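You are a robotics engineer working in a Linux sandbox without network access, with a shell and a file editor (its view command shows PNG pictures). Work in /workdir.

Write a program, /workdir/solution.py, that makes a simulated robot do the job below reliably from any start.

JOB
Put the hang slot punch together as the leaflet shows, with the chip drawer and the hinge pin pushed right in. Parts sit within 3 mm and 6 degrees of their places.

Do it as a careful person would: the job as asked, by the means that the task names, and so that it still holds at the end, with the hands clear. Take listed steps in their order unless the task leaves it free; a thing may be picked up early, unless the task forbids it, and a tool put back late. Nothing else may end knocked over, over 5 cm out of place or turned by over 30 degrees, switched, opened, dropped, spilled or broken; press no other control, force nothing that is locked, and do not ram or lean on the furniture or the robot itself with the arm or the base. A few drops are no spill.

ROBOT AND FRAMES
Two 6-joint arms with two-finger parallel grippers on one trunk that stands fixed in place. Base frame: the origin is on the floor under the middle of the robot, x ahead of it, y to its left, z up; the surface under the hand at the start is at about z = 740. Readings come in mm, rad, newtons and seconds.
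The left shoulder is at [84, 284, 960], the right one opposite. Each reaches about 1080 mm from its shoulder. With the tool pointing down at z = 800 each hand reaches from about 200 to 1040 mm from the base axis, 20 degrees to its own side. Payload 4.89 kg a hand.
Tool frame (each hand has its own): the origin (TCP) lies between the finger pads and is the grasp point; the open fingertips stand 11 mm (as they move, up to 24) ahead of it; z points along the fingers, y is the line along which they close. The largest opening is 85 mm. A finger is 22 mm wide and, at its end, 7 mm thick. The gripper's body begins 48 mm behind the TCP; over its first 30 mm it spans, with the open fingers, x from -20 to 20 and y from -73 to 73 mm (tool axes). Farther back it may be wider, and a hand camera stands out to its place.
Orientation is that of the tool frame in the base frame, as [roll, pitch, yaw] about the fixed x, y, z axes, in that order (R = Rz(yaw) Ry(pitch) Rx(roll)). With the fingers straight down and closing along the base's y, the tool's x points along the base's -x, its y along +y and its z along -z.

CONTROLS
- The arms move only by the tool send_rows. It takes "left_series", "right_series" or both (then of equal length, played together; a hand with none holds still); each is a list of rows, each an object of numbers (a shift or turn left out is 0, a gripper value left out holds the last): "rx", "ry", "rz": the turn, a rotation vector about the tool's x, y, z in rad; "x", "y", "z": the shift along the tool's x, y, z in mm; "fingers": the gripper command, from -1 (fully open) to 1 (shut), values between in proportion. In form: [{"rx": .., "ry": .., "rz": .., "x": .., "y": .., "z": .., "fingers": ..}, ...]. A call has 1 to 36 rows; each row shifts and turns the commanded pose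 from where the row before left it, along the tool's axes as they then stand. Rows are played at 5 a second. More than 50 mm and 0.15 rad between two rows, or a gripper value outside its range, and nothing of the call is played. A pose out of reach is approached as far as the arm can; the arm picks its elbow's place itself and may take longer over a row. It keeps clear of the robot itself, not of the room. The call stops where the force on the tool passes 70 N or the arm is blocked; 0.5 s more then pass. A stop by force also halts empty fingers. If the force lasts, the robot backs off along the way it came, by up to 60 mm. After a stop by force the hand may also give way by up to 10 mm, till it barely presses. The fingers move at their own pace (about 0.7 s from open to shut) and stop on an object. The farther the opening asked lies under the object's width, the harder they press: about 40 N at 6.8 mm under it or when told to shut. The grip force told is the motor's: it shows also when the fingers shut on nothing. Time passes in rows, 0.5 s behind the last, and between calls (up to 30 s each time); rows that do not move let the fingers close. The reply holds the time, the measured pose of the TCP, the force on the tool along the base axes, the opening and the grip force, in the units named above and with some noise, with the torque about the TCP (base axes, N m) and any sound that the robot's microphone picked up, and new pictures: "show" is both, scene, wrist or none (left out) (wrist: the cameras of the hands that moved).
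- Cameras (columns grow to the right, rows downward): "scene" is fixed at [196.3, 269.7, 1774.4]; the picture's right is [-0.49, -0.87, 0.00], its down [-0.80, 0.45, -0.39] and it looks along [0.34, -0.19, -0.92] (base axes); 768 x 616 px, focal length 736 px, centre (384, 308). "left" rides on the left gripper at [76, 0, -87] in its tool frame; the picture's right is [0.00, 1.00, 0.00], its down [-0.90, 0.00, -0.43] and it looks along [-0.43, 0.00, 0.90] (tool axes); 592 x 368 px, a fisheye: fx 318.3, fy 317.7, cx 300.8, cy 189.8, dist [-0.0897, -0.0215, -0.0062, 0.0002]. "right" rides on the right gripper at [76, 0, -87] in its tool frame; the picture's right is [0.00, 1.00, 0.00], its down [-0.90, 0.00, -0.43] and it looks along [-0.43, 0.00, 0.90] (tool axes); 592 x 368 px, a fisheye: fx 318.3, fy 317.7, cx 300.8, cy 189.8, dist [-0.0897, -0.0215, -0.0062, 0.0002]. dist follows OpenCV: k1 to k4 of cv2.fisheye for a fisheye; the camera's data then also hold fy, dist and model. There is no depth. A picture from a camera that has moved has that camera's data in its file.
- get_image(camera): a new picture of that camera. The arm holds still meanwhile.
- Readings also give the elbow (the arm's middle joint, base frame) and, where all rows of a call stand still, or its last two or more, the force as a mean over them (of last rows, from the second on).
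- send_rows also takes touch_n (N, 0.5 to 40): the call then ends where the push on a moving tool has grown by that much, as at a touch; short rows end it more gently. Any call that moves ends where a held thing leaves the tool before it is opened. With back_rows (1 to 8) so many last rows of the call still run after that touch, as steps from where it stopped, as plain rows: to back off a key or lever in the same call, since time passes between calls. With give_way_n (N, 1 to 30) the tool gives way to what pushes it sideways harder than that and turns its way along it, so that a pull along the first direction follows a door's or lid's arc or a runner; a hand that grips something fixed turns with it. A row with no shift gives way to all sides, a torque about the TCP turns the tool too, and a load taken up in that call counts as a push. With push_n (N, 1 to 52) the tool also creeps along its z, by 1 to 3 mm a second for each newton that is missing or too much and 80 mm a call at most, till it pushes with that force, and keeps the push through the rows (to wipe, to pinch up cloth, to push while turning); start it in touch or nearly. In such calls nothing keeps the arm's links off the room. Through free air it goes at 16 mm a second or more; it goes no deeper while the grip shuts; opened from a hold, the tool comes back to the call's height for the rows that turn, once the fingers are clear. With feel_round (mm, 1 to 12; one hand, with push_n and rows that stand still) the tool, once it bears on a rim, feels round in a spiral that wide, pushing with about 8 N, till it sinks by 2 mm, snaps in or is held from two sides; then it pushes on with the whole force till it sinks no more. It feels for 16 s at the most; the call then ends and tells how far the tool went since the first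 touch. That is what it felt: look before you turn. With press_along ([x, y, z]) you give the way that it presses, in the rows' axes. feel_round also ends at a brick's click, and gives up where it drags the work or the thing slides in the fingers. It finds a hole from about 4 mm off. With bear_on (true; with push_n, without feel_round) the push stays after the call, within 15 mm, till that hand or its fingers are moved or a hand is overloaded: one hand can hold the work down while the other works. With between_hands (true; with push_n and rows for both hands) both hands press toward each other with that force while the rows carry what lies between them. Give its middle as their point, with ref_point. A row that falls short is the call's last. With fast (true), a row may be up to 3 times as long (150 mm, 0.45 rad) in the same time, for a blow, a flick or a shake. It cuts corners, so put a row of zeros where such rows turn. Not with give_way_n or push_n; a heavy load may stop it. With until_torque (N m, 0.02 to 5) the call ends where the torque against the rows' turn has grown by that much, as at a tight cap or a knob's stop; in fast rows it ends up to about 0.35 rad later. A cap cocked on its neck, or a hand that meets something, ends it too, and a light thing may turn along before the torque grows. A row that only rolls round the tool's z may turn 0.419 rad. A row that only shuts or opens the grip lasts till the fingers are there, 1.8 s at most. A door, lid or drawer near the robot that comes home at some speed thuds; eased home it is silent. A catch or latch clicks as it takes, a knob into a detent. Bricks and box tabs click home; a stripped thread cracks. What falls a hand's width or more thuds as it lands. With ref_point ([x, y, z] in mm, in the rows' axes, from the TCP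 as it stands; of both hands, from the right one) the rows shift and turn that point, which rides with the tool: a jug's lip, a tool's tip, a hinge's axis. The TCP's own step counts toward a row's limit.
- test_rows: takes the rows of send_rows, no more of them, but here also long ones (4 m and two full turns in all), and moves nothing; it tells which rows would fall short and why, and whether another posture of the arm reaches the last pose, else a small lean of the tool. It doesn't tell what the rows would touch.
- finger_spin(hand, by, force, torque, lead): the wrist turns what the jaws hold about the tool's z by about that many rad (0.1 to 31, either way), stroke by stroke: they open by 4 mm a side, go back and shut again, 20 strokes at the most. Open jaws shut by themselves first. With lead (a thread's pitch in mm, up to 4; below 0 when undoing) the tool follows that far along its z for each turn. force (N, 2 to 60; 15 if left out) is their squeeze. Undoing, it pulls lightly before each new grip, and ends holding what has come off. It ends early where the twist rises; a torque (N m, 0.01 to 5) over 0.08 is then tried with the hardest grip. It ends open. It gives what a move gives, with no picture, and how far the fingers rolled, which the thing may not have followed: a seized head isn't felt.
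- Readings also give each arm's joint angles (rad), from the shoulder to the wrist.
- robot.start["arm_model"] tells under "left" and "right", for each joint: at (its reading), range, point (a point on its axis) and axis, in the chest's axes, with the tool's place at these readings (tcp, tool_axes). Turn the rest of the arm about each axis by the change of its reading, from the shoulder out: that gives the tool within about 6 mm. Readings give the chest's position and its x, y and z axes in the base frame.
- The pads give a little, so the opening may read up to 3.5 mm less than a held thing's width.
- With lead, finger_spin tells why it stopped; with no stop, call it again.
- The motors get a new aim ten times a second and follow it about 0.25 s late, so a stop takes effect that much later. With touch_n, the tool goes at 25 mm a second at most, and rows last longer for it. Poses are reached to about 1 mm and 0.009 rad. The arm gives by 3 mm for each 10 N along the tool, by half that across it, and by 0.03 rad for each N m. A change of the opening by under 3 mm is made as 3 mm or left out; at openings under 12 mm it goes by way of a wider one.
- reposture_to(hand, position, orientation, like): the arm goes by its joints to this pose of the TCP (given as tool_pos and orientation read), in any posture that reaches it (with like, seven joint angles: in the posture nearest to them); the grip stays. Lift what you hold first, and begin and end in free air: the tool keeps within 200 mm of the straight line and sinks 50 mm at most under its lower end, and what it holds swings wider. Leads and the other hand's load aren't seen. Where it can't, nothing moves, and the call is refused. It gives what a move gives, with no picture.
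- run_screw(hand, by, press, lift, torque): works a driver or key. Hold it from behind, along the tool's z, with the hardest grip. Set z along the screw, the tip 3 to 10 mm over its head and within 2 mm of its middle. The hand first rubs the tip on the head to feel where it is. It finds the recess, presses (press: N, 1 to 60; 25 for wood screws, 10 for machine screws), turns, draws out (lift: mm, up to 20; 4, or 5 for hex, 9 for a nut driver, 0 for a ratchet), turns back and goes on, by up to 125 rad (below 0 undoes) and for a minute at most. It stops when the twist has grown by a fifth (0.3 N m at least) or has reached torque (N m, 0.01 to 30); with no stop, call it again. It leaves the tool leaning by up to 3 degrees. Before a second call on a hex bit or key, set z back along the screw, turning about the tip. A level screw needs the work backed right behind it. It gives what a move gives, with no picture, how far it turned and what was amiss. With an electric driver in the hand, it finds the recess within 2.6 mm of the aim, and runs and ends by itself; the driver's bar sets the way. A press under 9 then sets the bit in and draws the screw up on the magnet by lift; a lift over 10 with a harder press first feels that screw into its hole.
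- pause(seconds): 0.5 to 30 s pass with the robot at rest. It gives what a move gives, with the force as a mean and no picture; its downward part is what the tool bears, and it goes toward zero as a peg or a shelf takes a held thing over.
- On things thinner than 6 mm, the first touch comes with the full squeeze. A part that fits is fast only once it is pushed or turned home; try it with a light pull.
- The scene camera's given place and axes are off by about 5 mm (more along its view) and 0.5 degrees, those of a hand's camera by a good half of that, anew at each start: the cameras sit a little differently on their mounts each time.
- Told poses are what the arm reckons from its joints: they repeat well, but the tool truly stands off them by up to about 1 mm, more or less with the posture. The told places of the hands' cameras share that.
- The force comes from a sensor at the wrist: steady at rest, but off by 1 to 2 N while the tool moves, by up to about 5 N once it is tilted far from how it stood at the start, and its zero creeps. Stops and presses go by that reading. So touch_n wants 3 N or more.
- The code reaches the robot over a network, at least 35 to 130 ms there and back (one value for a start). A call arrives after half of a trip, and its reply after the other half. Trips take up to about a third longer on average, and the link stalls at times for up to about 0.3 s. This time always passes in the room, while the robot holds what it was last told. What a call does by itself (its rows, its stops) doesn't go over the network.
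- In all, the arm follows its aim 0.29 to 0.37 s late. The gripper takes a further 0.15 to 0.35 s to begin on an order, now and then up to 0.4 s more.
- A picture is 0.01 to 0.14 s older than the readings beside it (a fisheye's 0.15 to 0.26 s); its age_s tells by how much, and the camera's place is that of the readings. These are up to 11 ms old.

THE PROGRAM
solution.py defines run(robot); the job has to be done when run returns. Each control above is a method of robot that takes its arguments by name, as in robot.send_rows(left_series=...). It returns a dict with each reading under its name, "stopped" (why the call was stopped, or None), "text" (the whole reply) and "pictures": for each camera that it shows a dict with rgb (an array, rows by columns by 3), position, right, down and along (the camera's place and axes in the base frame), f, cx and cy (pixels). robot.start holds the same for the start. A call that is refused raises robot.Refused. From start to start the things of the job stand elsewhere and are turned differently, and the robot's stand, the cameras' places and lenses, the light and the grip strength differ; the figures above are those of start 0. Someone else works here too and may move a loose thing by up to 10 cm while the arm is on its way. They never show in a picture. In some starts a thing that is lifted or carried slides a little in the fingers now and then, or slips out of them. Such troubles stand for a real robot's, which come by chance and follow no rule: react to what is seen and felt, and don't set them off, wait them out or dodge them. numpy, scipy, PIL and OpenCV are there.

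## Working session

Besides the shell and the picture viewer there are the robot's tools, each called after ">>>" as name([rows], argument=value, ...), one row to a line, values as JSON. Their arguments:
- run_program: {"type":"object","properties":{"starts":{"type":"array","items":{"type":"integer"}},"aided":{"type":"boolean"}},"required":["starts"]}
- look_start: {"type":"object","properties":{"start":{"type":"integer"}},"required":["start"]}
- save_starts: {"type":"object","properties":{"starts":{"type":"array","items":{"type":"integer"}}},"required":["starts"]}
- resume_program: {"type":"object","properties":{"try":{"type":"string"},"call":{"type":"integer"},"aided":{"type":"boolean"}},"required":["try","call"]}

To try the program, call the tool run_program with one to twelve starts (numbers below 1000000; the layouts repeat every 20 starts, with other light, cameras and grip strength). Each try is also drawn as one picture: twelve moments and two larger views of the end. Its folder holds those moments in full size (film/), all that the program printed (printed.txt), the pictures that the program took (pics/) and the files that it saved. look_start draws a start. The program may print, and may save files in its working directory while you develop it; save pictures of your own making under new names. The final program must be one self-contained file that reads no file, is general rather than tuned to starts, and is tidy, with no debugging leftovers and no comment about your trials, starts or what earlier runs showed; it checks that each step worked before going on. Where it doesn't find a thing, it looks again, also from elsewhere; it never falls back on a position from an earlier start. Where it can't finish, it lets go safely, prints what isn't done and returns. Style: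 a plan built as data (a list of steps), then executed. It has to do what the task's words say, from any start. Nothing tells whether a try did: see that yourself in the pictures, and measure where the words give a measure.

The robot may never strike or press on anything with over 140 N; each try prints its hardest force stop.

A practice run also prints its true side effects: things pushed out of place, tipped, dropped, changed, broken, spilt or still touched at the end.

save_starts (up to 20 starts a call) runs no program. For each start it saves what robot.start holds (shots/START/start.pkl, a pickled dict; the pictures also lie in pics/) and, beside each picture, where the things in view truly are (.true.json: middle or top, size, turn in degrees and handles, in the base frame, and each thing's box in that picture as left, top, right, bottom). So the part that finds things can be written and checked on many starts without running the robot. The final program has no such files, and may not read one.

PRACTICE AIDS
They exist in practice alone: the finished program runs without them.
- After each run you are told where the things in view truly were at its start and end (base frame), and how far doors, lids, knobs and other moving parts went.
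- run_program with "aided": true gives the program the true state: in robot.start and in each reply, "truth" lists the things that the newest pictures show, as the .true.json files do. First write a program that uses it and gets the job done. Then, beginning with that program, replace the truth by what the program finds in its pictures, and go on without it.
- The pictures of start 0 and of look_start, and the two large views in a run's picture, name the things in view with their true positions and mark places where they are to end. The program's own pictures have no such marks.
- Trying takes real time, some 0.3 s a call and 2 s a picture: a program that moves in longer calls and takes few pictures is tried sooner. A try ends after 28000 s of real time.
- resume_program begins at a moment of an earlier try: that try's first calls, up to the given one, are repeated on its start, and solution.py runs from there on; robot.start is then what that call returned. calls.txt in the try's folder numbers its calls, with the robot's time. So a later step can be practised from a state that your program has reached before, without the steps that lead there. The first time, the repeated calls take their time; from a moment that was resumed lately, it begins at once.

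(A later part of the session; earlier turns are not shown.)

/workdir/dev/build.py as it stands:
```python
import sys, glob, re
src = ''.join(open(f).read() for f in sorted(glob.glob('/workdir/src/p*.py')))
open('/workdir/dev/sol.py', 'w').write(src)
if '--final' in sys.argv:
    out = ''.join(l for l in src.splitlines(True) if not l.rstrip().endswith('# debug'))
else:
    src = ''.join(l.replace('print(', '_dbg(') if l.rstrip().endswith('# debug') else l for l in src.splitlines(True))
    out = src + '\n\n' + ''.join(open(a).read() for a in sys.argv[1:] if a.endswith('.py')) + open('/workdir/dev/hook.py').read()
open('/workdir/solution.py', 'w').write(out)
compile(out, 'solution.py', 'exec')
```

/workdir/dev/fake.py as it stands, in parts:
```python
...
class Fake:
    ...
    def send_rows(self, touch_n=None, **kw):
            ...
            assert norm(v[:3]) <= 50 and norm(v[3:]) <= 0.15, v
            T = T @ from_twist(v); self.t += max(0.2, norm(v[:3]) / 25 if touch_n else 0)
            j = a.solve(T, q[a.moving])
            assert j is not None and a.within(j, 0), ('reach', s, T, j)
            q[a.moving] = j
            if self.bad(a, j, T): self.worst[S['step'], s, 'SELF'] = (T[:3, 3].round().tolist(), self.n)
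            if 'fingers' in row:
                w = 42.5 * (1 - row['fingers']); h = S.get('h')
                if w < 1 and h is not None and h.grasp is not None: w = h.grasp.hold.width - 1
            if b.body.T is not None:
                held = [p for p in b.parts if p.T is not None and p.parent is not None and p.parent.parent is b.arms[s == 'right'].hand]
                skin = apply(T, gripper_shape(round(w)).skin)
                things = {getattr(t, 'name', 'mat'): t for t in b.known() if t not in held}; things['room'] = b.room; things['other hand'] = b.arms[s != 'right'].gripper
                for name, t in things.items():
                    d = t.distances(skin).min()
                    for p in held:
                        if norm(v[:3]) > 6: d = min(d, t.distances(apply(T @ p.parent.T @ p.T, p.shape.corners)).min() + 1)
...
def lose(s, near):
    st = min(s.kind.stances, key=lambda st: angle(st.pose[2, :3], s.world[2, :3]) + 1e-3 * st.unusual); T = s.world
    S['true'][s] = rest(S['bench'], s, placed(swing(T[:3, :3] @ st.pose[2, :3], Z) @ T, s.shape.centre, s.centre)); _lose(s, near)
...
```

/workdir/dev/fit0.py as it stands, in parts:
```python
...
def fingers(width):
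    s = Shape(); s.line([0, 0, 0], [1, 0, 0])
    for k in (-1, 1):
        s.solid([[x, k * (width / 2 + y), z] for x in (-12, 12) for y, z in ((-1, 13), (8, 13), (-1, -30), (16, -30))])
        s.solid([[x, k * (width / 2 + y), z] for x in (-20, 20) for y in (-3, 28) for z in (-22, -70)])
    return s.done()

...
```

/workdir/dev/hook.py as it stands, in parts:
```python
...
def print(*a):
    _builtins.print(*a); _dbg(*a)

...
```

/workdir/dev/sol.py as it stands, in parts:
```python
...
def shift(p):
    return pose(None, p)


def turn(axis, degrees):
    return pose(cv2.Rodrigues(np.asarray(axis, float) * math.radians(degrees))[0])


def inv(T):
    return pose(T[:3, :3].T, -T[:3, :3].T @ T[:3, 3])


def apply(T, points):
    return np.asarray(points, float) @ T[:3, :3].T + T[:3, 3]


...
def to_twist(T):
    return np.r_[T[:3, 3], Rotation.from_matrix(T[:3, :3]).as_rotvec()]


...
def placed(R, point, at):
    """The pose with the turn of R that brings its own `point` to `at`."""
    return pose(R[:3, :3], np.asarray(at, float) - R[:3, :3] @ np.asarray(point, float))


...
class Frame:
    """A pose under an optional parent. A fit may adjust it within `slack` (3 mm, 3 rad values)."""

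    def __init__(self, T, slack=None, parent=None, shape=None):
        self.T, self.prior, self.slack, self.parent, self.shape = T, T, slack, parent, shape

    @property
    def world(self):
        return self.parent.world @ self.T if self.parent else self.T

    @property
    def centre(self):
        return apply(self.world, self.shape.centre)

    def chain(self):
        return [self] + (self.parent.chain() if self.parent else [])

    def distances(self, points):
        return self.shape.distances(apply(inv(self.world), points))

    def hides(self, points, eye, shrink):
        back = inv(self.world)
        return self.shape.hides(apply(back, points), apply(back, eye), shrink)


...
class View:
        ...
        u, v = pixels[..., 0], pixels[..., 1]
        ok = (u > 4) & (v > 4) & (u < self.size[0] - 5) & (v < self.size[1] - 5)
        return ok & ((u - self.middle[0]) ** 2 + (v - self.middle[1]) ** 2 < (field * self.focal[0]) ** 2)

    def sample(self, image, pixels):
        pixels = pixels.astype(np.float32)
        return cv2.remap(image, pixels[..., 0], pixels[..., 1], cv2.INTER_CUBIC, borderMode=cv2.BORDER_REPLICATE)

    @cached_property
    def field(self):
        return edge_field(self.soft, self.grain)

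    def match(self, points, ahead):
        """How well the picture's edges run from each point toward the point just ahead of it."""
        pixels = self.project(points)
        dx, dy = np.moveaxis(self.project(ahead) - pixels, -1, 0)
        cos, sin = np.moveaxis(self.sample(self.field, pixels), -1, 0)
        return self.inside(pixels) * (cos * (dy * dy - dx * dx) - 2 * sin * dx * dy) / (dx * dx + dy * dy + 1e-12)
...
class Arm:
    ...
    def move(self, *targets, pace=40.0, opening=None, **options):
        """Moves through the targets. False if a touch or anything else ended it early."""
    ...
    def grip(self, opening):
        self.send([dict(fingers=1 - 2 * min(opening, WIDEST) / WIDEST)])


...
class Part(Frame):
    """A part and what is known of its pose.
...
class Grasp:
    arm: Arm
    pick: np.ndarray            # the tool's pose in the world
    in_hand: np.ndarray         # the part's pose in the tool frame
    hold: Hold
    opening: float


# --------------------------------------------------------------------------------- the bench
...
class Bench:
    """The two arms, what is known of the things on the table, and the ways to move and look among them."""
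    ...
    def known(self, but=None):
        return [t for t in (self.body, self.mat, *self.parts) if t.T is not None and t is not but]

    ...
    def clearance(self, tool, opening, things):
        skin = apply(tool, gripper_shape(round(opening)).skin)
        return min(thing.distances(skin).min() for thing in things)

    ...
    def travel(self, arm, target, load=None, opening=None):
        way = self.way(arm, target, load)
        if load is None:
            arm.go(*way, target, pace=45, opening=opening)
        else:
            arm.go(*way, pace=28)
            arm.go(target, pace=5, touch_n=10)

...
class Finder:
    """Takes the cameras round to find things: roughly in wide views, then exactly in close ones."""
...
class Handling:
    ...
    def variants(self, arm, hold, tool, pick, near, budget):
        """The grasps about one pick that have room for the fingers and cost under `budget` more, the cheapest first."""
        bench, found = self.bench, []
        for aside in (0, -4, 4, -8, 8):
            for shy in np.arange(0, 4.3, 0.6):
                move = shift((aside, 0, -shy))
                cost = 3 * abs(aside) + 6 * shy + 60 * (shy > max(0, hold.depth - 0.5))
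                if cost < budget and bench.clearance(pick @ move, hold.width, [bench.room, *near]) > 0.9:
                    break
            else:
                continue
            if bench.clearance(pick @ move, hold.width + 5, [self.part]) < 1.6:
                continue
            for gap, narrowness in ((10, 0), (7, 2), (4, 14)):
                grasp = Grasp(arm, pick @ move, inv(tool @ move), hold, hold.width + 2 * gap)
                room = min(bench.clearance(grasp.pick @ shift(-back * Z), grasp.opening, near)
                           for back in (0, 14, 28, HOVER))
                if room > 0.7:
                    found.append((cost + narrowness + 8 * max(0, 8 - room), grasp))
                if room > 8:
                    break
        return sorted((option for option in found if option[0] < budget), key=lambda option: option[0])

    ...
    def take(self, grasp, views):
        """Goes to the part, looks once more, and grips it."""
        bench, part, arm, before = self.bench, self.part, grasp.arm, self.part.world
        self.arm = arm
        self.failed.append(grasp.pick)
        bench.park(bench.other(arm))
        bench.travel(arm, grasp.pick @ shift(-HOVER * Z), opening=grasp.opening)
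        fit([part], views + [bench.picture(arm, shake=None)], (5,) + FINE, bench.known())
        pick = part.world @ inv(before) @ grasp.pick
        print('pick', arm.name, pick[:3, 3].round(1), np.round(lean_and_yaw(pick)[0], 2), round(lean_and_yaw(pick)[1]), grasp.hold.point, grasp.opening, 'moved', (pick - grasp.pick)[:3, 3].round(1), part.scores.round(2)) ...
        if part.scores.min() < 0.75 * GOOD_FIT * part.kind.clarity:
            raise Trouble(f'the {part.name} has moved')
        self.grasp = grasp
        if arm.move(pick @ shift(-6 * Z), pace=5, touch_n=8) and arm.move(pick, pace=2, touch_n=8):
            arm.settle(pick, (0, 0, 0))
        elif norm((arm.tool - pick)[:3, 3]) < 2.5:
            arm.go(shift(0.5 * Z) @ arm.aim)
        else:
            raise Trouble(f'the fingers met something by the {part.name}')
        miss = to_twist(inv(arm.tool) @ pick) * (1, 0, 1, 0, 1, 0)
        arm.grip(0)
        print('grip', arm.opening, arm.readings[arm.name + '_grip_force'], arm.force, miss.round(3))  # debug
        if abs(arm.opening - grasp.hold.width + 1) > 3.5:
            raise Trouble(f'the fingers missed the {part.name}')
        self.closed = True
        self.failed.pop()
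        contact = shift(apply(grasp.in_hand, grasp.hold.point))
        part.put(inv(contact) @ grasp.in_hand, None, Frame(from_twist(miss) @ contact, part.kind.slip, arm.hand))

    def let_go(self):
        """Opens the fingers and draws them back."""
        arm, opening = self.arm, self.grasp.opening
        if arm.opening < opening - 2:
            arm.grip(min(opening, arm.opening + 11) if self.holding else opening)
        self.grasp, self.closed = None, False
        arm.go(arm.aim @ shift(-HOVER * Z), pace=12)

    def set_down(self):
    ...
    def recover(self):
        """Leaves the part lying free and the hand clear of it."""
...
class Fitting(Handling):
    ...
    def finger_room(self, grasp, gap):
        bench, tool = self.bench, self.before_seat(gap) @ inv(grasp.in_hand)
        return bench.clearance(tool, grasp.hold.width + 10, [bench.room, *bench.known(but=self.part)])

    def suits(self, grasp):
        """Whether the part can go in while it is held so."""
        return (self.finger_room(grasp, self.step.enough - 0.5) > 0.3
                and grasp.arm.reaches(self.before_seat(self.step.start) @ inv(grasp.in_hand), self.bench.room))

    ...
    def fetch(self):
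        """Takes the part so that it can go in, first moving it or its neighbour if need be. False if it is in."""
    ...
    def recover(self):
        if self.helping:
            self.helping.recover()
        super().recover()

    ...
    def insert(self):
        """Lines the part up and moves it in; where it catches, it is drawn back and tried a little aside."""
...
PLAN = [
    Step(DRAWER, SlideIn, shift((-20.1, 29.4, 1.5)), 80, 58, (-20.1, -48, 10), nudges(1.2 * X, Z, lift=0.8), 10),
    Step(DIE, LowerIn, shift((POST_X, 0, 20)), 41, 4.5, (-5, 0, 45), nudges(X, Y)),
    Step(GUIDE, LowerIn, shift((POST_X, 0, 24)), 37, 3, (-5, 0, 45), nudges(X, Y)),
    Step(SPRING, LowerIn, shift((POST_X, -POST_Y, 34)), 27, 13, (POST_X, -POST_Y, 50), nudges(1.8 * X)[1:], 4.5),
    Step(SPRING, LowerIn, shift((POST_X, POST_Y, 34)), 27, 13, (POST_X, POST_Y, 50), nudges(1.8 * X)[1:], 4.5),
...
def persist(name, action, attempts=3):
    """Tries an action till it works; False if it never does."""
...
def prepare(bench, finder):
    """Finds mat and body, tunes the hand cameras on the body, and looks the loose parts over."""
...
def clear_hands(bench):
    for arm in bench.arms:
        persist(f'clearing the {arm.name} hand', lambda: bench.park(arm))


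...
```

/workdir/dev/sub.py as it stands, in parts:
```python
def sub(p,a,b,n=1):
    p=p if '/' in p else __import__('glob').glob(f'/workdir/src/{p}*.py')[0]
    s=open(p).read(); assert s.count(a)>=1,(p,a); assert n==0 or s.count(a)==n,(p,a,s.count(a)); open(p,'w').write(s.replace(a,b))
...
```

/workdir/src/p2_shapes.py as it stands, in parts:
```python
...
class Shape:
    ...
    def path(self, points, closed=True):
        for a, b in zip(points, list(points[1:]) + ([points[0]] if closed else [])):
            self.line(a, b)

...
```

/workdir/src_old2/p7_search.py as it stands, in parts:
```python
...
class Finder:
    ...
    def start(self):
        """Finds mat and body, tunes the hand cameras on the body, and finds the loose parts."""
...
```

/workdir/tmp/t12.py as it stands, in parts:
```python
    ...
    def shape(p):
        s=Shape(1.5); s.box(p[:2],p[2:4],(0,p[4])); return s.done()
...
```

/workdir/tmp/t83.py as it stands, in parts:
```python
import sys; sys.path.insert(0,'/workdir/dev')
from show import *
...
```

```bash
cd /workdir; grep -n "die plate\|^.[0-9]*. pick\|grip \|grasp cost\|!!" runs/022_start184/debug.txt | cut -c1-230 | sed -n 1,70p; cat src/p2_shapes.py | sed -n 100,200p
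```

```text
7:[56]        die plate [582.  41. 745.] 0.218 [583.  19. 748.] 0.13 cover 0.69
8:[56]        die plate [396. 179. 745.] 0.172 [394. 153. 750.] 0.61 cover 0.81
9:[56]        die plate [396. 135. 745.] 0.158 [394. 153. 751.] 0.63 cover 0.81
10:[56]        die plate [508. 181. 745.] 0.132 [513. 153. 753.] 0.45 cover 0.67
24:[56]     die plate [394. 153. 751.] 0.63 
27:[56]     die plate [513. 153. 753.] 0.45 taken
51:[64]    grasp cost 54.5
52:[66] pick right [ 299.9 -286.8  771.9] [-0.04  0.2   0.  ] 13 (0, -82.3, 9) 41.8 moved [-0.4 -0.   0.4] [0.7  0.74 0.73]
53:[72] grip 22.0 23.1 [ 0.2 -0.5  0.2] [ 0.184  0.     0.108 -0.    -0.001  0.   ]
54:[74]    !! stopped in row 7 (right hand): the held thing left the tool; the commanded pose is now the measured one
59:[83] found die plate [393.9 154.7 755.5] [ 0.    -0.002  1.   ] 0 [0.64 0.63] 0.63
67:[109]    grasp cost 5.9
68:[111] pick right [ 502.7 -157.9  772.5] [0.11 0.   0.  ] -90 (0, -82.3, 9) 41.8 moved [-0.2  0.2  0.1] [0.87 0.86 0.81]
69:[116] grip 22.0 23.2 [-0.1  0.3 -0.3] [-0.012 -0.     0.101 -0.    -0.001 -0.   ]
81:[148] == die plate
82:[155] found die plate [394.  154.8 755.3] [-0.008 -0.013  1.   ] 0 [0.7  0.65] 0.66
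83:[156]    grasp cost 0.0
84:[158] pick left [394.1 155.  771.3] [-0.01  0.01  0.  ] 0 (-13, 0, 2) 77 moved [-0.1  0.   0.1] [0.7  0.65 0.62]
85:[163] grip 56.8 22.4 [0.4 0.3 0.4] [-0.086 -0.    -0.342  0.     0.003  0.   ]
86:[164]    !! heard: thud
87:[164]    !! stopped in row 8 (left hand): the held thing left the tool; the commanded pose is now the measured one
88:[164] die plate: the left arm was stopped: stopped in row 8 (left hand): the held thing left the tool; the commanded pose is now the measured one
91:[167] == die plate
92:[173]        die plate [394. 153. 745.] 0.152 [414. 131. 756.] 0.52 cover 0.64
93:[173]        die plate [580.  47. 745.] 0.13 [587.  29. 748.] 0.18 cover 0.62
94:[173]        die plate [436. 149. 745.] 0.106 [414. 131. 756.] 0.52 cover 0.64
95:[173]        die plate [432. 271. 745.] 0.1 [440. 260. 783.] 0.36 cover 0.57
97:[179] found die plate [413.4 131.5 754.7] [0.013 0.24  0.971] 2 [0.71 0.63] 0.65
99:[180]    grasp cost 89.5
100:[182] pick left [413.1 126.6 774.5] [ 0.24 -0.01  0.  ] 2 (-13, 0, 2) 77 moved [-0.1 -0.1  0.2] [0.71 0.63 0.68]
101:[188] grip 0.0 13.0 [-1.4 -1.4 14.9] [ 0.248  0.     0.02   0.     0.002 -0.   ]
102:[188] die plate: the fingers missed the die plate
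105:[191] == die plate
106:[197] found die plate [413.9 131.2 754.4] [0.008 0.24  0.971] 2 [0.61 0.62] 0.58
108:[200]    grasp cost 128.0
109:[202] pick left [424.8 126.3 774.1] [0.24 0.   0.  ] 2 (-2, 0, 2) 77 moved [-0.  -0.3  0. ] [0.6  0.62 0.66]
110:[208]    !! stopped in row 1 (left hand): the held thing left the tool; the commanded pose is now the measured one
111:[208] grip 0.0 18.5 [1.8 1.3 1.7] [-0.061  0.    -0.274  0.     0.003  0.   ]
112:[208] die plate: the fingers missed the die plate
115:[212] == die plate
116:[218] found die plate [413.5 131.6 754.8] [0.012 0.247 0.969] 2 [0.58 0.71] 0.58
118:[221]    grasp cost 137.4
119:[223] pick left [413.6 126.4 774.3] [ 0.25 -0.    0.  ] -178 (-13, 0, 2) 77 moved [ 0.2 -0.3 -0. ] [0.58 0.72 0.62]
120:[227] grip 0.0 12.8 [-1.8  0.3 14.4] [ 0.258 -0.    -0.074  0.    -0.    -0.   ]
121:[227] die plate: the fingers missed the die plate
124:[230] == die plate
125:[236] found die plate [414.1 131.1 754.6] [0.01  0.247 0.969] 2 [0.72 0.64] 0.66
127:[238]    grasp cost 166.3
128:[240] pick left [411.2 125.9 774. ] [0.25 0.   0.  ] 2 (-24, 0, 2) 77 moved [ 0.1 -0.1 -0.1] [0.72 0.64 0.68]
129:[246] grip 0.0 13.3 [-1.  -0.7 13.5] [ 0.136  0.     0.787 -0.     0.002 -0.   ]
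130:[246] die plate: the fingers missed the die plate
133:[249] == die plate
134:[255] found die plate [415.6 131.2 753.8] [0.015 0.242 0.97 ] 3 [0.62 0.58] 0.59
136:[255]    grasp cost inf
137:[255]    grasp cost inf
138:[257]    grasp cost 78.7
139:[259] pick left [415.6 126.6 770.4] [0.24 0.   0.  ] -87 (-13, 0, 2) 74 moved [ 0.  -0.5  0.4] [0.62 0.58 0.64]
140:[264] grip 54.0 23.2 [1.1 0.7 0.1] [-0.172  0.     0.319  0.     0.001 -0.   ]
141:[265] set down die plate [551.4090047  283.01644515 745.56766077] 4.0
142:[276] found die plate [551.6 282.8 746.9] [-0.    0.01  1.  ] 90 [0.84 0.83] 0.83
143:[277]    grasp cost 85.0
144:[279] pick left [551.4 282.9 766.5] [0.   0.01 0.  ] 90 (-13, 0, 2) 77 moved [-0.5  0.1  0. ] [0.84 0.82 0.79]
145:[284] grip 0.0 13.0 [-2.3 -0.5 15.9] [ 0.329  0.     0.268 -0.    -0.001 -0.   ]
146:[284] die plate: the fingers missed the die plate
149:[287] == die plate
150:[293] found die plate [555.1 282.7 747. ] [0.001 0.005 1.   ] 90 [0.71 0.87] 0.75
151:[297]    grasp cost 124.2
152:[299] pick left [555.  271.3 766.5] [0. 0. 0.] 90 (-24, 0, 2) 77 moved [-0.2 -0.3 -0.2] [0.71 0.87 0.77]
153:[305] grip 0.0 18.5 [-1.8  0.7  3.8] [-0.546  0.     0.249 -0.    -0.001 -0.   ]
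154:[305] die plate: the fingers missed the die plate
    s.path([(-39.3, -side, 15.4), (-0.9, -side, 15.4), (-0.9, -side, 1.5)], closed=False)
    s.line((-39.3, -side, 1.5), (-39.3, -side, 15.4))
    s.solid([(x, k * y, z) for x, y in ((-59, 28.7), (-56.3, 35.3), (-49.7, side), (59, side))
             for k in (-1, 1) for z in (0, top)])
    for x, z in ((33.2, 52.5), (36.3, 52.5), (53.6, 52.5), (59, 52.5)):
        s.line((x, -28.8, z), (x, 28.8, z))
    for xs, z in (((33.2, 59), 50), ((33.2, 36.3), 52.5), ((53.6, 59), 52.5)):
        s.block(xs, (-28.8, 28.8), (top, z))
    cheek = [(33.2, top), (33.2, 64.6), (34.7, 68.2), (38.3, CHEEK_TOP),
             (53.9, CHEEK_TOP), (57.5, 68.2), (59, 64.6), (59, top)]
    for k in (-1, 1):
        s.line((-49.7, k * side, top), (33.2, k * side, top))
        s.arc((-49.7, k * 28.7, top), -X, k * Y, 9.3, 0, 90, 6)
        for y, foot in ((k * 28.8, 52.5), (k * side, top)):
            s.path([(x, y, max(z, foot)) for x, z in cheek], closed=False)
            s.arc((45, y, 60), X, Z, 3.35)
        s.solid([(x, k * y, z) for x, z in cheek for y in (28.8, side)])
        foot = np.array([POST_X, k * POST_Y, 0])
        s.line(foot + top * Z, foot + 50 * Z, 2.5)
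        s.drum(foot + top * Z, foot + POST_TOP * Z, X, Y, 2.4)
    return s.done()


def plate_shape(front, height, step=None):
    """Die plate or guide block. Origin on the underside between the two post holes."""
    s, ys = Shape(), (-28.55, 28.55)
    if step:
        s.prism([(front, step), (-14, step), (-14, 0), (14, 0), (14, height), (front, height)], ys)
        s.block((front, 14), ys, (step, height))
        s.block((-14, 14), ys, (0, height))
    else:
        s.box((front, 14), ys, (0, height))
    for z, out in ((height, 0.02), (step or 0, -0.02)):
        s.line((-26, -10.8, z + out), (-26, 10.8, z + out))
        s.arc((-20.3, 0, z + out), X, Y, 5.2, -70, 70, 6)
        for k in (-1, 1):
            s.arc((-23, k * 10.8, z + out), X, k * Y, 3.0, 0, 180, 6)
            s.line((-20, k * 6, z + out), (-20, k * 10.8, z + out))
            s.arc((0, k * POST_Y, height if out > 0 else 0), X, Y, 2.55)
    return s.done()


def head_shape():
    """Origin on the plate's underside between the two post holes; the punch hangs at -x."""
    s, top, tip = Shape(), 7.8, -23.4
    s.box((-28.2, 20.3), (-28.6, 28.6), (0, top))
    for z in (top, top + 3.5):
        s.arc((-0.8, 0, z), X, Y, 6.8, n=20)
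    s.drum((-0.8, 0, top), (-0.8, 0, top + 3.5), X, Y, 6.8)
    for k in (-1, 1):
        for z in (0, top):
            s.arc((0, k * POST_Y, z), X, Y, 2.7)
        s.line((-22.9, k * 10.9, 0), (-22.9, k * 10.9, tip), 2.85)
        s.arc((-22.9, k * 10.9, tip), X, k * Y, 2.85, 0, 180, 6)
    s.line((-25.7, -10.9, tip), (-25.7, 10.9, tip))
    s.solid([(-22.9 + 2.85 * math.cos(a), k * (10.9 + 2.85 * math.sin(a)), z)
             for a in np.arange(5) * math.pi / 4 for k in (-1, 1) for z in (0, tip)])
    return s.done()


def drawer_shape():
    """Origin under the middle of the nose; the handle is at -y."""
    s, rim = Shape(), 11.8
    s.box((-18.5, 18.5), (-67.8, 0), (0.6, rim))
    s.path([(-15.6, -64.9, rim), (15.6, -64.9, rim), (15.6, -2.9, rim), (-15.6, -2.9, rim)])
    s.gap = 1.0
    s.box((-10.9, 10.9), (-83.2, -68.1), (1.0, 16.4))
    return s.done()


def spring_shape():
    """Origin under the middle; the axis is z."""
    s = Shape(gap=1.0)
    s.line(0.8 * Z, 14.8 * Z, 5.8)
    for z in (0.3, 15.3):
        s.arc(z * Z, X, Y, 5.8, n=28)
        s.arc(z * Z, X, Y, 4.0, n=20)
    s.drum(0.2 * Z, 15.4 * Z, X, Y, 5.8)
    return s.done()


def lever_shape():
    """Origin in the middle of the bore; the lever reaches out to -x."""
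    s, ys = Shape(), (-27.7, 27.7)
    back = [(7.6, 8.8), (6.3, 11.8), (3.3, 13.1), (-46.7, 14.8), (-99.1, 11.5), (-99.1, 3)]
    for y in ys:
        s.path([(x, y, z) for x, z in back + [(-7.8, 3), (-7.8, -9.6), (7.6, -9.6)]])
        s.arc((0, y, 0), X, Z, 3.25)
    for x, z in ((-99.1, 11.5), (-99.1, 3), (-7.8, -9.6), (7.6, -9.6)):
        s.line((x, ys[0], z), (x, ys[1], z))
    s.line((3.3, ys[0], 8.8), (3.3, ys[1], 8.8), 4.3)
    s.solid([(x, y, z) for x, z in back + [(7.6, 3)] for y in ys])
    s.block((-7.8, 7.6), ys, (-9.6, 4))
    return s.done()


def pin_shape():
    """Origin in the knob's inner face; the tip is at +y."""
    s = Shape(gap=1.5)
    s.line(0 * Y, 68 * Y, 2.3)
    s.line(68 * Y, 76 * Y, 2.3, 1.6)
```

```bash
cd /workdir; cp -r src src_old8; cat dev/sub.py; cat > tmp/e1.py <<'EOF'
import sys; sys.path.insert(0, '/workdir/dev')
from sub import *
sub('p5', '''    @cached_property
    def grips(self):''', '''    @property
    def flat(self):
        """Whether it is so low that the fingers get little of it when it lies on the mat."""
        return np.ptp(self.shape.corners[:, 2]) < 5

    @cached_property
    def grips(self):''')
sub('p5', '''    hold: Hold
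    opening: float
''', '''    hold: Hold
    opening: float
    firm: bool
''')
sub('p8', '''            for gap, narrowness in ((10, 0), (7, 2), (4, 14)):
                grasp = Grasp(arm, pick @ move, inv(tool @ move), hold, hold.width + 2 * gap)
''', '''            firm = not (self.part.kind.flat and shy > 1.5 and abs(pick[2, 1]) > 0.07)
            for gap, narrowness in ((10, 0), (7, 2), (4, 14)):
                grasp = Grasp(arm, pick @ move, inv(tool @ move), hold, hold.width + 2 * gap, firm)
''')
sub('p8', '''found.append((cost + narrowness + 8 * max(0, 8 - room), grasp))''', '''found.append((cost + narrowness + 8 * max(0, 8 - room) + 100 * (not firm), grasp))''')
sub('p8', '''        return (self.finger_room(grasp, self.step.enough - 0.5) > 0.3
''', '''        return (grasp.firm and self.finger_room(grasp, self.step.enough - 0.5) > 0.3
''')
sub('p8', '''        miss = to_twist(inv(arm.tool) @ pick) * (1, 0, 1, 0, 1, 0)
        arm.grip(0)
''', '''        self.close_on(pick)
        miss = to_twist(inv(arm.tool) @ pick) * (1, 0, 1, 0, 1, 0)
''')
sub('p8', '''    def let_go(self):''', '''    def close_on(self, pick):
        """Shuts the fingers. For a flat part, they first feel their way down to what it lies on."""
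        bench, arm, width = self.bench, self.arm, self.grasp.hold.width
        if self.part.kind.flat and bench.clearance(pick, width, [bench.room, *bench.known(but=self.part)]) < 2.5:
            arm.grip(width + 6)
            arm.move(pick @ shift(4.5 * Z), pace=0.5, touch_n=4)
            print('felt down', to_twist(inv(pick) @ arm.tool)[:3].round(1), arm.opening, arm.force, arm.readings['stopped'])  # debug
        arm.grip(width - 10 if self.part.kind.flat else 0)

    def let_go(self):''')
EOF
python3 tmp/e1.py; grep -n "Grasp(" src/*.py; grep -n "def gripper_shape" -A32 src/p2_shapes.py; grep -n "def mat_shape" -A26 src/p2_shapes.py
```

```text
def sub(p,a,b,n=1):
    p=p if '/' in p else __import__('glob').glob(f'/workdir/src/{p}*.py')[0]
    s=open(p).read(); assert s.count(a)>=1,(p,a); assert n==0 or s.count(a)==n,(p,a,s.count(a)); open(p,'w').write(s.replace(a,b))
def between(p,a,b,new):
    p=__import__('glob').glob(f'/workdir/src/{p}*.py')[0]
    s=open(p).read(); i=s.index(a); j=s.index(b,i) if b else len(s); open(p,'w').write(s[:i]+new+s[j:])
src/p8_skills.py:58:                grasp = Grasp(arm, pick @ move, inv(tool @ move), hold, hold.width + 2 * gap, firm)
251:def gripper_shape(opening):
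252-    """Fingers, body, camera and wrist in the tool frame; `skin` holds points on their surface."""
253-    s, tip, skin = Shape(), fingertip(opening), []
254-    ups, thicks, halves = zip(*FINGER_PROFILE)
255-    for k in (-1, 1):
256-        for pair in zip(FINGER_PROFILE, FINGER_PROFILE[1:]):
257-            s.solid([(x, k * (opening / 2 + y), tip - up) for up, thick, half in pair
258-                     for x in (-half, half) for y in (0, thick)])
259-        for up in (0, 3, 6, 11, 16, 22, 28, 34, 39, 44, 51, 60):
260-            thick, half = np.interp(up, ups, thicks), np.interp(up, ups, halves)
261-            skin += [(x, k * (opening / 2 + y), tip - up) for x in np.linspace(-half, half, 6)
262-                     for y in (0, thick / 2, thick)]
263-    span = 45 + opening / 3
264-    for xs, ys, zs in (((-20, 20), (-span, span), (-78, -48)), ((-38, 38), (-42, 42), (-150, -78)),
265-                       ((62, 104), (-22, 22), (-118, -76)), ((-58, 58), (-58, 58), (-290, -150))):
266-        s.block(xs, ys, zs)
267-        skin += itertools.product(*(np.linspace(*ends, 4) for ends in (xs, ys, zs)))
268-    s.skin = np.array(skin)
269-    return s.done()
270-
271-
214:def mat_shape(rim=True):
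215-    """The mat with its wooden rests. Origin in the middle of its top."""
216-    s = Shape(gap=3.0)
217-    for xs, ys, top in (((-2.3, 60), (-199.5, -159.5), 14.7), ((-71, -45), (263, 307), 24.7),
218-                        ((-109, -65), (150, 190), 7.7), ((7, 45), (150, 190), 5.8)):
219-        for x in xs:
220-            s.box((x - 3, x + 3), ys, (0, top))
221-    for y in (-274, -318.7):
222-        s.box((-89, -71), (y - 4, y + 4), (0, 12))
223-    if rim:
224-        s.gap = 8.0
225-        s.path([(*(MAT_HALF * k), 0) for k in ((1, 1), (1, -1), (-1, -1), (-1, 1))])
226-    return s.done()
227-
228-
229-def room_shape():
230-    """Keep-out zones in the mat's frame: mat, table, the wall on the left, and the leaflet behind the mat."""
231-    s = Shape()
232-    s.block((-MAT_HALF[0], MAT_HALF[0]), (-MAT_HALF[1], MAT_HALF[1]), (-20, 0))
233-    s.block((-400, 600), (-900, 900), (-200, -MAT_THICKNESS))
234-    s.block((-900, 900), (612, 900), (-200, 1500))
235-    s.solid([(x, y, z) for x, z in ((190, -6), (275, 270), (500, 270), (500, -6)) for y in (-330, 330)])
236-    return s.done()
237-
238-
239-CAMERA_IN_TOOL = pose(np.array([[0, 1, 0], [-0.9023, 0, -0.4311], [-0.4311, 0, 0.9023]]).T, (76, 0, -87))
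240-FINGER_HALF_WIDTH = 11.0
```

```bash
cd /workdir; cat > dev/exp_die.py <<'EOF'
def run(robot):
    bench = Bench(robot, [Part(step.kind, step.track) for step in PLAN])
    finder = Finder(bench)
    fittings = [step.skill(bench, finder, step, part) for step, part in zip(PLAN, bench.parts)]
    persist('looking round', lambda: prepare(bench, finder))
    f = fittings[1]
    rng = np.random.default_rng(int(abs(robot.start['scene_seed'] if 'scene_seed' in robot.start else robot.start['pictures']['scene']['position'][0]) * 1000))
    for cycle in range(8):
        for attempt in range(4):
            try:
                f.fetch()
                print('cycle', cycle, 'got it at attempt', attempt)
                f.failed.clear()
                break
            except Trouble as trouble:
                print('cycle', cycle, trouble)
                f.recover()
                clear_hands(bench)
        else:
            return
        try:
            if cycle % 3 == 0:
                f.set_down()
            else:
                spot = apply(bench.mat.T, (-88 + rng.uniform(-25, 25), 170 + rng.choice((-1, 1)) * rng.uniform(18, 34), 24))
                T = placed(turn(Z, rng.uniform(-25, 25)), f.part.shape.centre, spot)
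                bench.travel(f.arm, T @ inv(f.in_hand), f.part)
                f.part.lose(f.part.centre)
                f.let_go()
        except Trouble as trouble:
            print('cycle', cycle, 'carrying:', trouble)
            f.recover()
            clear_hands(bench)
    clear_hands(bench)
EOF
export OMP_NUM_THREADS=1 OPENBLAS_NUM_THREADS=1
sed -i 's/if w < 1 and h is not None and h.grasp is not None: w = h.grasp.hold.width - 1/if h is not None and h.grasp is not None and w < h.grasp.hold.width - 4: w = h.grasp.hold.width - 1/' dev/fake.py
python3 dev/build.py dev/exp_die.py && python3 dev/names.py; timeout 500 python3 dev/fake.py 3 4 -t > tmp/f.txt 2>&1; tail -20 tmp/f.txt | cut -c1-200
```

```text
undefined set()
attrs never set {'default_rng', 'Refused', 'send_rows', 'test_rows', 'get_image', 'equations', 'uniform', 'normal', 'sliding_window_view', 'stride_tricks'}
unused set() attrs unread set()
long lines []
    set down chip drawer [ 412. -216.  746.] 57.0
       grasp cost inf
    no grasp chip drawer right grip_cost [ -70. -200.   18.] [1. 0. 0.] -94
       grasp cost 120.0
    set down chip drawer [ 412. -216.  746.] 43.0
       grasp cost 151.6
       grasp cost 91.0
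       grasp cost 94.2
       grasp cost inf
    no grasp slot punch lever right grip_cost [-141.  -93.   28.] [ 0. -1.  0.] -57
       grasp cost inf
    no grasp slot punch lever left grip_cost [-141.  -93.   28.] [ 0. -1.  0.] -57
       grasp cost 119.4
    set down slot punch lever [ 392. -206.  746.] 35.1
  calls 229 pics 88 tests 75 time 645 cpu 15 grasp 1.7 
      ('drawer', 'right', 'chip drawer') (-1.4, 29) 
      ('drawer', 'right', 'room') (-3.7, 33) 
      ('plate', 'left', 'mat') (-1.5, 86) 
      ('plate', 'left', 'slot punch body') (-2.8, 95) 
      ('spring', 'left', 'guide block') (-4.5, 144)
```

>>> run_program(starts=[1,4,7,9,12,18], aided=true)

```text
start 1: the program ran to its end; ended at 549 s after 294 calls; force stops 0; side effects: none; picture: runs/023_start1/film.png
truly, at the start (base frame, mm): chip drawer middle [319.0, -259.0, 754.0], turned 151.0 degrees; die plate middle [394.0, 154.0, 756.0], turned -90.0 degrees; guide block middle [508.0, 154.0, 757.0], turned -90.0 degrees; return spring middle [348.0, 336.0, 754.0], turned 14.0 degrees; return spring middle [550.0, 311.0, 754.0], turned -172.0 degrees; punch head middle [574.0, 194.0, 754.0], turned -175.0 degrees; slot punch lever middle [374.0, 4.0, 753.0], turned 118.0 degrees; hinge pin middle [513.0, -337.0, 751.0], turned -106.0 degrees; slot punch body middle [524.0, -16.0, 781.0], turned -90.0 degrees; grey work mat middle [482.0, -16.0, 755.0], turned -90.0 degrees; punch leaflet middle [820.0, 39.0, 873.0], turned -84.0 degrees
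truly, at the end (base frame, mm): chip drawer middle [319.0, -259.0, 754.0], turned 151.0 degrees; die plate middle [396.0, 130.0, 755.0], turned -106.0 degrees; guide block middle [508.0, 154.0, 757.0], turned -90.0 degrees; return spring middle [348.0, 336.0, 754.0], turned 14.0 degrees; return spring middle [550.0, 311.0, 754.0], turned -172.0 degrees; punch head middle [574.0, 194.0, 754.0], turned -175.0 degrees; slot punch lever middle [374.0, 4.0, 753.0], turned 118.0 degrees; hinge pin middle [514.0, -337.0, 751.0], turned -105.0 degrees
cycle 0 got it at attempt 0
cycle 1 got it at attempt 0
cycle 1 carrying: the left arm was stopped: stopped in row 10 (left hand): the held thing left the tool; the commanded pose is now the measured one
cycle 2 got it at attempt 0
cycle 3 got it at attempt 0
cycle 4 got it at attempt 0
cycle 5 got it at attempt 0
cycle 6 got it at attempt 0
cycle 7 got it at attempt 0
cpu 99 pictures 57

start 4: the program ran to its end; ended at 581 s after 297 calls; force stops 0; side effects: none; picture: runs/023_start4/film.png
truly, at the start (base frame, mm): chip drawer middle [336.0, -278.0, 754.0], turned -167.0 degrees; die plate middle [394.0, 154.0, 756.0], turned -90.0 degrees; guide block middle [508.0, 154.0, 757.0], turned -90.0 degrees; return spring middle [434.0, -12.0, 754.0], turned -171.0 degrees; return spring middle [365.0, 85.0, 754.0], turned 9.0 degrees; punch head middle [375.0, 280.0, 754.0], turned 124.0 degrees; slot punch lever middle [314.0, -168.0, 753.0], turned 6.0 degrees; hinge pin middle [553.0, -338.0, 751.0], turned 178.0 degrees; slot punch body middle [524.0, -16.0, 781.0], turned -90.0 degrees; grey work mat middle [482.0, -16.0, 755.0], turned -90.0 degrees; punch leaflet middle [776.0,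 -81.0, 873.0], turned -92.0 degrees
truly, at the end (base frame, mm): chip drawer middle [336.0, -277.0, 754.0], turned -167.0 degrees; die plate middle [392.0, 172.0, 756.0], turned -111.0 degrees; guide block middle [508.0, 154.0, 757.0], turned -90.0 degrees; return spring middle [434.0, -12.0, 754.0], turned -171.0 degrees; return spring middle [355.0, 76.0, 751.0], turned -40.0 degrees; punch head middle [375.0, 280.0, 754.0], turned 124.0 degrees; slot punch lever middle [313.0, -168.0, 753.0], turned 6.0 degrees; hinge pin middle [553.0, -338.0, 751.0], turned 178.0 degrees
cycle 0 got it at attempt 0
cycle 1 got it at attempt 0
cycle 1 carrying: the left arm was stopped: stopped in row 16 (left hand): the held thing left the tool; the commanded pose is now the measured one
cycle 2 got it at attempt 0
cycle 3 got it at attempt 0
cycle 4 got it at attempt 0
cycle 5 got it at attempt 0
cycle 6 got it at attempt 0
cycle 7 got it at attempt 0
cpu 99 pictures 57

start 7: the program ran to its end; ended at 370 s after 187 calls; force stops 0; side effects: none; picture: runs/023_start7/film.png
truly, at the start (base frame, mm): chip drawer middle [532.0, -275.0, 754.0], turned -60.0 degrees; die plate middle [444.0, 204.0, 756.0], turned -90.0 degrees; guide block middle [558.0, 204.0, 757.0], turned -90.0 degrees; return spring middle [671.0, 118.0, 754.0], turned 32.0 degrees; return spring middle [533.0, 323.0, 754.0], turned -61.0 degrees; punch head middle [356.0, 35.0, 752.0], turned 105.0 degrees; slot punch lever middle [444.0, -125.0, 753.0], turned 147.0 degrees; hinge pin middle [473.0, -364.0, 749.0], turned -89.0 degrees; slot punch body middle [574.0, 34.0, 781.0], turned -90.0 degrees; grey work mat middle [532.0, 34.0, 755.0], turned -90.0 degrees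; punch leaflet middle [858.0, 119.0, 873.0], turned -98.0 degrees
truly, at the end (base frame, mm): chip drawer middle [532.0, -275.0, 754.0], turned -60.0 degrees; die plate middle [533.0, 303.0, 758.0], turned -90.0 degrees; guide block middle [558.0, 204.0, 757.0], turned -90.0 degrees; return spring middle [671.0, 118.0, 754.0], turned 32.0 degrees; return spring middle [533.0, 323.0, 754.0], turned -61.0 degrees; punch head middle [356.0, 35.0, 752.0], turned 105.0 degrees; slot punch lever middle [445.0, -125.0, 753.0], turned 147.0 degrees; hinge pin middle [473.0, -364.0, 749.0], turned -89.0 degrees
cycle 0 got it at attempt 0
cycle 1 got it at attempt 0
cycle 2 the fingers cannot get at the die plate
cycle 2 the left arm was stopped: stopped in row 6 (left hand): the held thing left the tool; the commanded pose is now the measured one
cycle 2 the left arm was stopped: stopped in row 5 (left hand): the held thing left the tool; the commanded pose is now the measured one
cycle 2 the left arm was stopped: stopped in row 11 (left hand): the held thing left the tool; the commanded pose is now the measured one
cpu 88 pictures 42

start 9: the program ran to its end; ended at 509 s after 278 calls; force stops 0; side effects: none; picture: runs/023_start9/film.png
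truly, at the start (base frame, mm): chip drawer middle [332.0, -86.0, 754.0], turned 69.0 degrees; die plate middle [344.0, 204.0, 756.0], turned -90.0 degrees; guide block middle [458.0, 204.0, 757.0], turned -90.0 degrees; return spring middle [381.0, 368.0, 754.0], turned -164.0 degrees; return spring middle [304.0, 292.0, 754.0], turned -117.0 degrees; punch head middle [461.0, 418.0, 754.0], turned -92.0 degrees; slot punch lever middle [457.0, -250.0, 753.0], turned -75.0 degrees; hinge pin middle [289.0, -330.0, 751.0], turned 43.0 degrees; slot punch body middle [474.0, 34.0, 781.0], turned -90.0 degrees; punch leaflet middle [759.0, 18.0, 873.0], turned -96.0 degrees; grey work mat middle [432.0, 34.0, 755.0], turned -90.0 degrees
truly, at the end (base frame, mm): chip drawer middle [332.0, -86.0, 754.0], turned 69.0 degrees; die plate middle [472.0, 312.0, 748.0], turned -91.0 degrees; guide block middle [458.0, 204.0, 757.0], turned -90.0 degrees; return spring middle [381.0, 368.0, 754.0], turned -164.0 degrees; return spring middle [304.0, 292.0, 754.0], turned -117.0 degrees; punch head middle [461.0, 418.0, 754.0], turned -92.0 degrees; slot punch lever middle [457.0, -250.0, 753.0], turned -75.0 degrees; hinge pin middle [288.0, -329.0, 751.0], turned 44.0 degrees
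cycle 0 got it at attempt 0
cycle 1 got it at attempt 0
cycle 1 carrying: the left arm was stopped: stopped in row 11 (left hand): the held thing left the tool; the commanded pose is now the measured one
cycle 2 got it at attempt 0
cycle 3 got it at attempt 0
cycle 3 carrying: the left arm was stopped: stopped in row 5 (left hand): the held thing left the tool; the commanded pose is now the measured one
cycle 4 got it at attempt 0
cycle 5 got it at attempt 0
cycle 6 got it at attempt 0
cycle 7 got it at attempt 0
cycle 7 carrying: the left arm was stopped: stopped in row 4 (left hand): the held thing left the tool; the commanded pose is now the measured one
cpu 85 pictures 56

start 12: the program ran to its end; ended at 528 s after 278 calls; force stops 0; side effects: none; picture: runs/023_start12/film.png
truly, at the start (base frame, mm): chip drawer middle [344.0, -182.0, 754.0], turned -97.0 degrees; die plate middle [394.0, 254.0, 756.0], turned -90.0 degrees; guide block middle [508.0, 254.0, 757.0], turned -90.0 degrees; return spring middle [419.0, 162.0, 754.0], turned 27.0 degrees; return spring middle [375.0, 383.0, 754.0], turned -71.0 degrees; punch head middle [545.0, 411.0, 754.0], turned -47.0 degrees; slot punch lever middle [495.0, -184.0, 753.0], turned 75.0 degrees; hinge pin middle [500.0, -281.0, 751.0], turned -179.0 degrees; slot punch body middle [524.0, 84.0, 781.0], turned -90.0 degrees; grey work mat middle [482.0, 84.0, 755.0], turned -90.0 degrees; punch leaflet middle [800.0, 169.0, 873.0], turned -94.0 degrees
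truly, at the end (base frame, mm): chip drawer middle [344.0, -182.0, 754.0], turned -97.0 degrees; die plate middle [397.0, 222.0, 754.0], turned -105.0 degrees; guide block middle [508.0, 254.0, 757.0], turned -90.0 degrees; return spring middle [419.0, 162.0, 754.0], turned 27.0 degrees; return spring middle [375.0, 383.0, 754.0], turned -71.0 degrees; punch head middle [545.0, 411.0, 754.0], turned -47.0 degrees; slot punch lever middle [495.0, -184.0, 753.0], turned 75.0 degrees; hinge pin middle [500.0, -280.0, 751.0], turned -179.0 degrees
cycle 0 got it at attempt 0
cycle 1 got it at attempt 0
cycle 1 carrying: the left arm was stopped: stopped in row 4 (left hand): the held thing left the tool; the commanded pose is now the measured one
cycle 2 got it at attempt 0
cycle 3 got it at attempt 0
cycle 4 got it at attempt 0
cycle 5 got it at attempt 0
cycle 5 carrying: the left arm was stopped: stopped in row 9 (left hand): the held thing left the tool; the commanded pose is now the measured one
cycle 6 got it at attempt 0
cycle 7 got it at attempt 0
cpu 84 pictures 54

start 18: the program ran to its end; ended at 730 s after 365 calls; force stops 0; side effects: none; picture: runs/023_start18/film.png
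truly, at the start (base frame, mm): chip drawer middle [396.0, -199.0, 754.0], turned -17.0 degrees; die plate middle [444.0, 154.0, 756.0], turned -90.0 degrees; guide block middle [558.0, 154.0, 757.0], turned -90.0 degrees; return spring middle [499.0, 125.0, 754.0], turned 115.0 degrees; return spring middle [603.0, 136.0, 754.0], turned 22.0 degrees; punch head middle [624.0, 331.0, 754.0], turned -31.0 degrees; slot punch lever middle [512.0, -401.0, 753.0], turned 63.0 degrees; hinge pin middle [488.0, -291.0, 751.0], turned 17.0 degrees; slot punch body middle [574.0, -16.0, 781.0], turned -90.0 degrees; grey work mat middle [532.0, -16.0, 755.0], turned -90.0 degrees; punch leaflet middle [845.0, -48.0, 873.0], turned -91.0 degrees
truly, at the end (base frame, mm): chip drawer middle [396.0, -199.0, 754.0], turned -17.0 degrees; die plate middle [463.0, 123.0, 754.0], turned -104.0 degrees; guide block middle [558.0, 154.0, 757.0], turned -90.0 degrees; return spring middle [499.0, 125.0, 754.0], turned 115.0 degrees; return spring middle [603.0, 136.0, 754.0], turned 22.0 degrees; punch head middle [624.0, 331.0, 754.0], turned -31.0 degrees; slot punch lever middle [512.0, -401.0, 753.0], turned 63.0 degrees; hinge pin middle [488.0, -291.0, 751.0], turned 17.0 degrees
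cycle 0 got it at attempt 0
cycle 1 got it at attempt 0
cycle 2 got it at attempt 0
cycle 3 got it at attempt 0
cycle 4 got it at attempt 0
cycle 5 got it at attempt 0
cycle 6 the fingers missed the die plate
cycle 6 got it at attempt 1
cycle 7 got it at attempt 0
cpu 143 pictures 66
```

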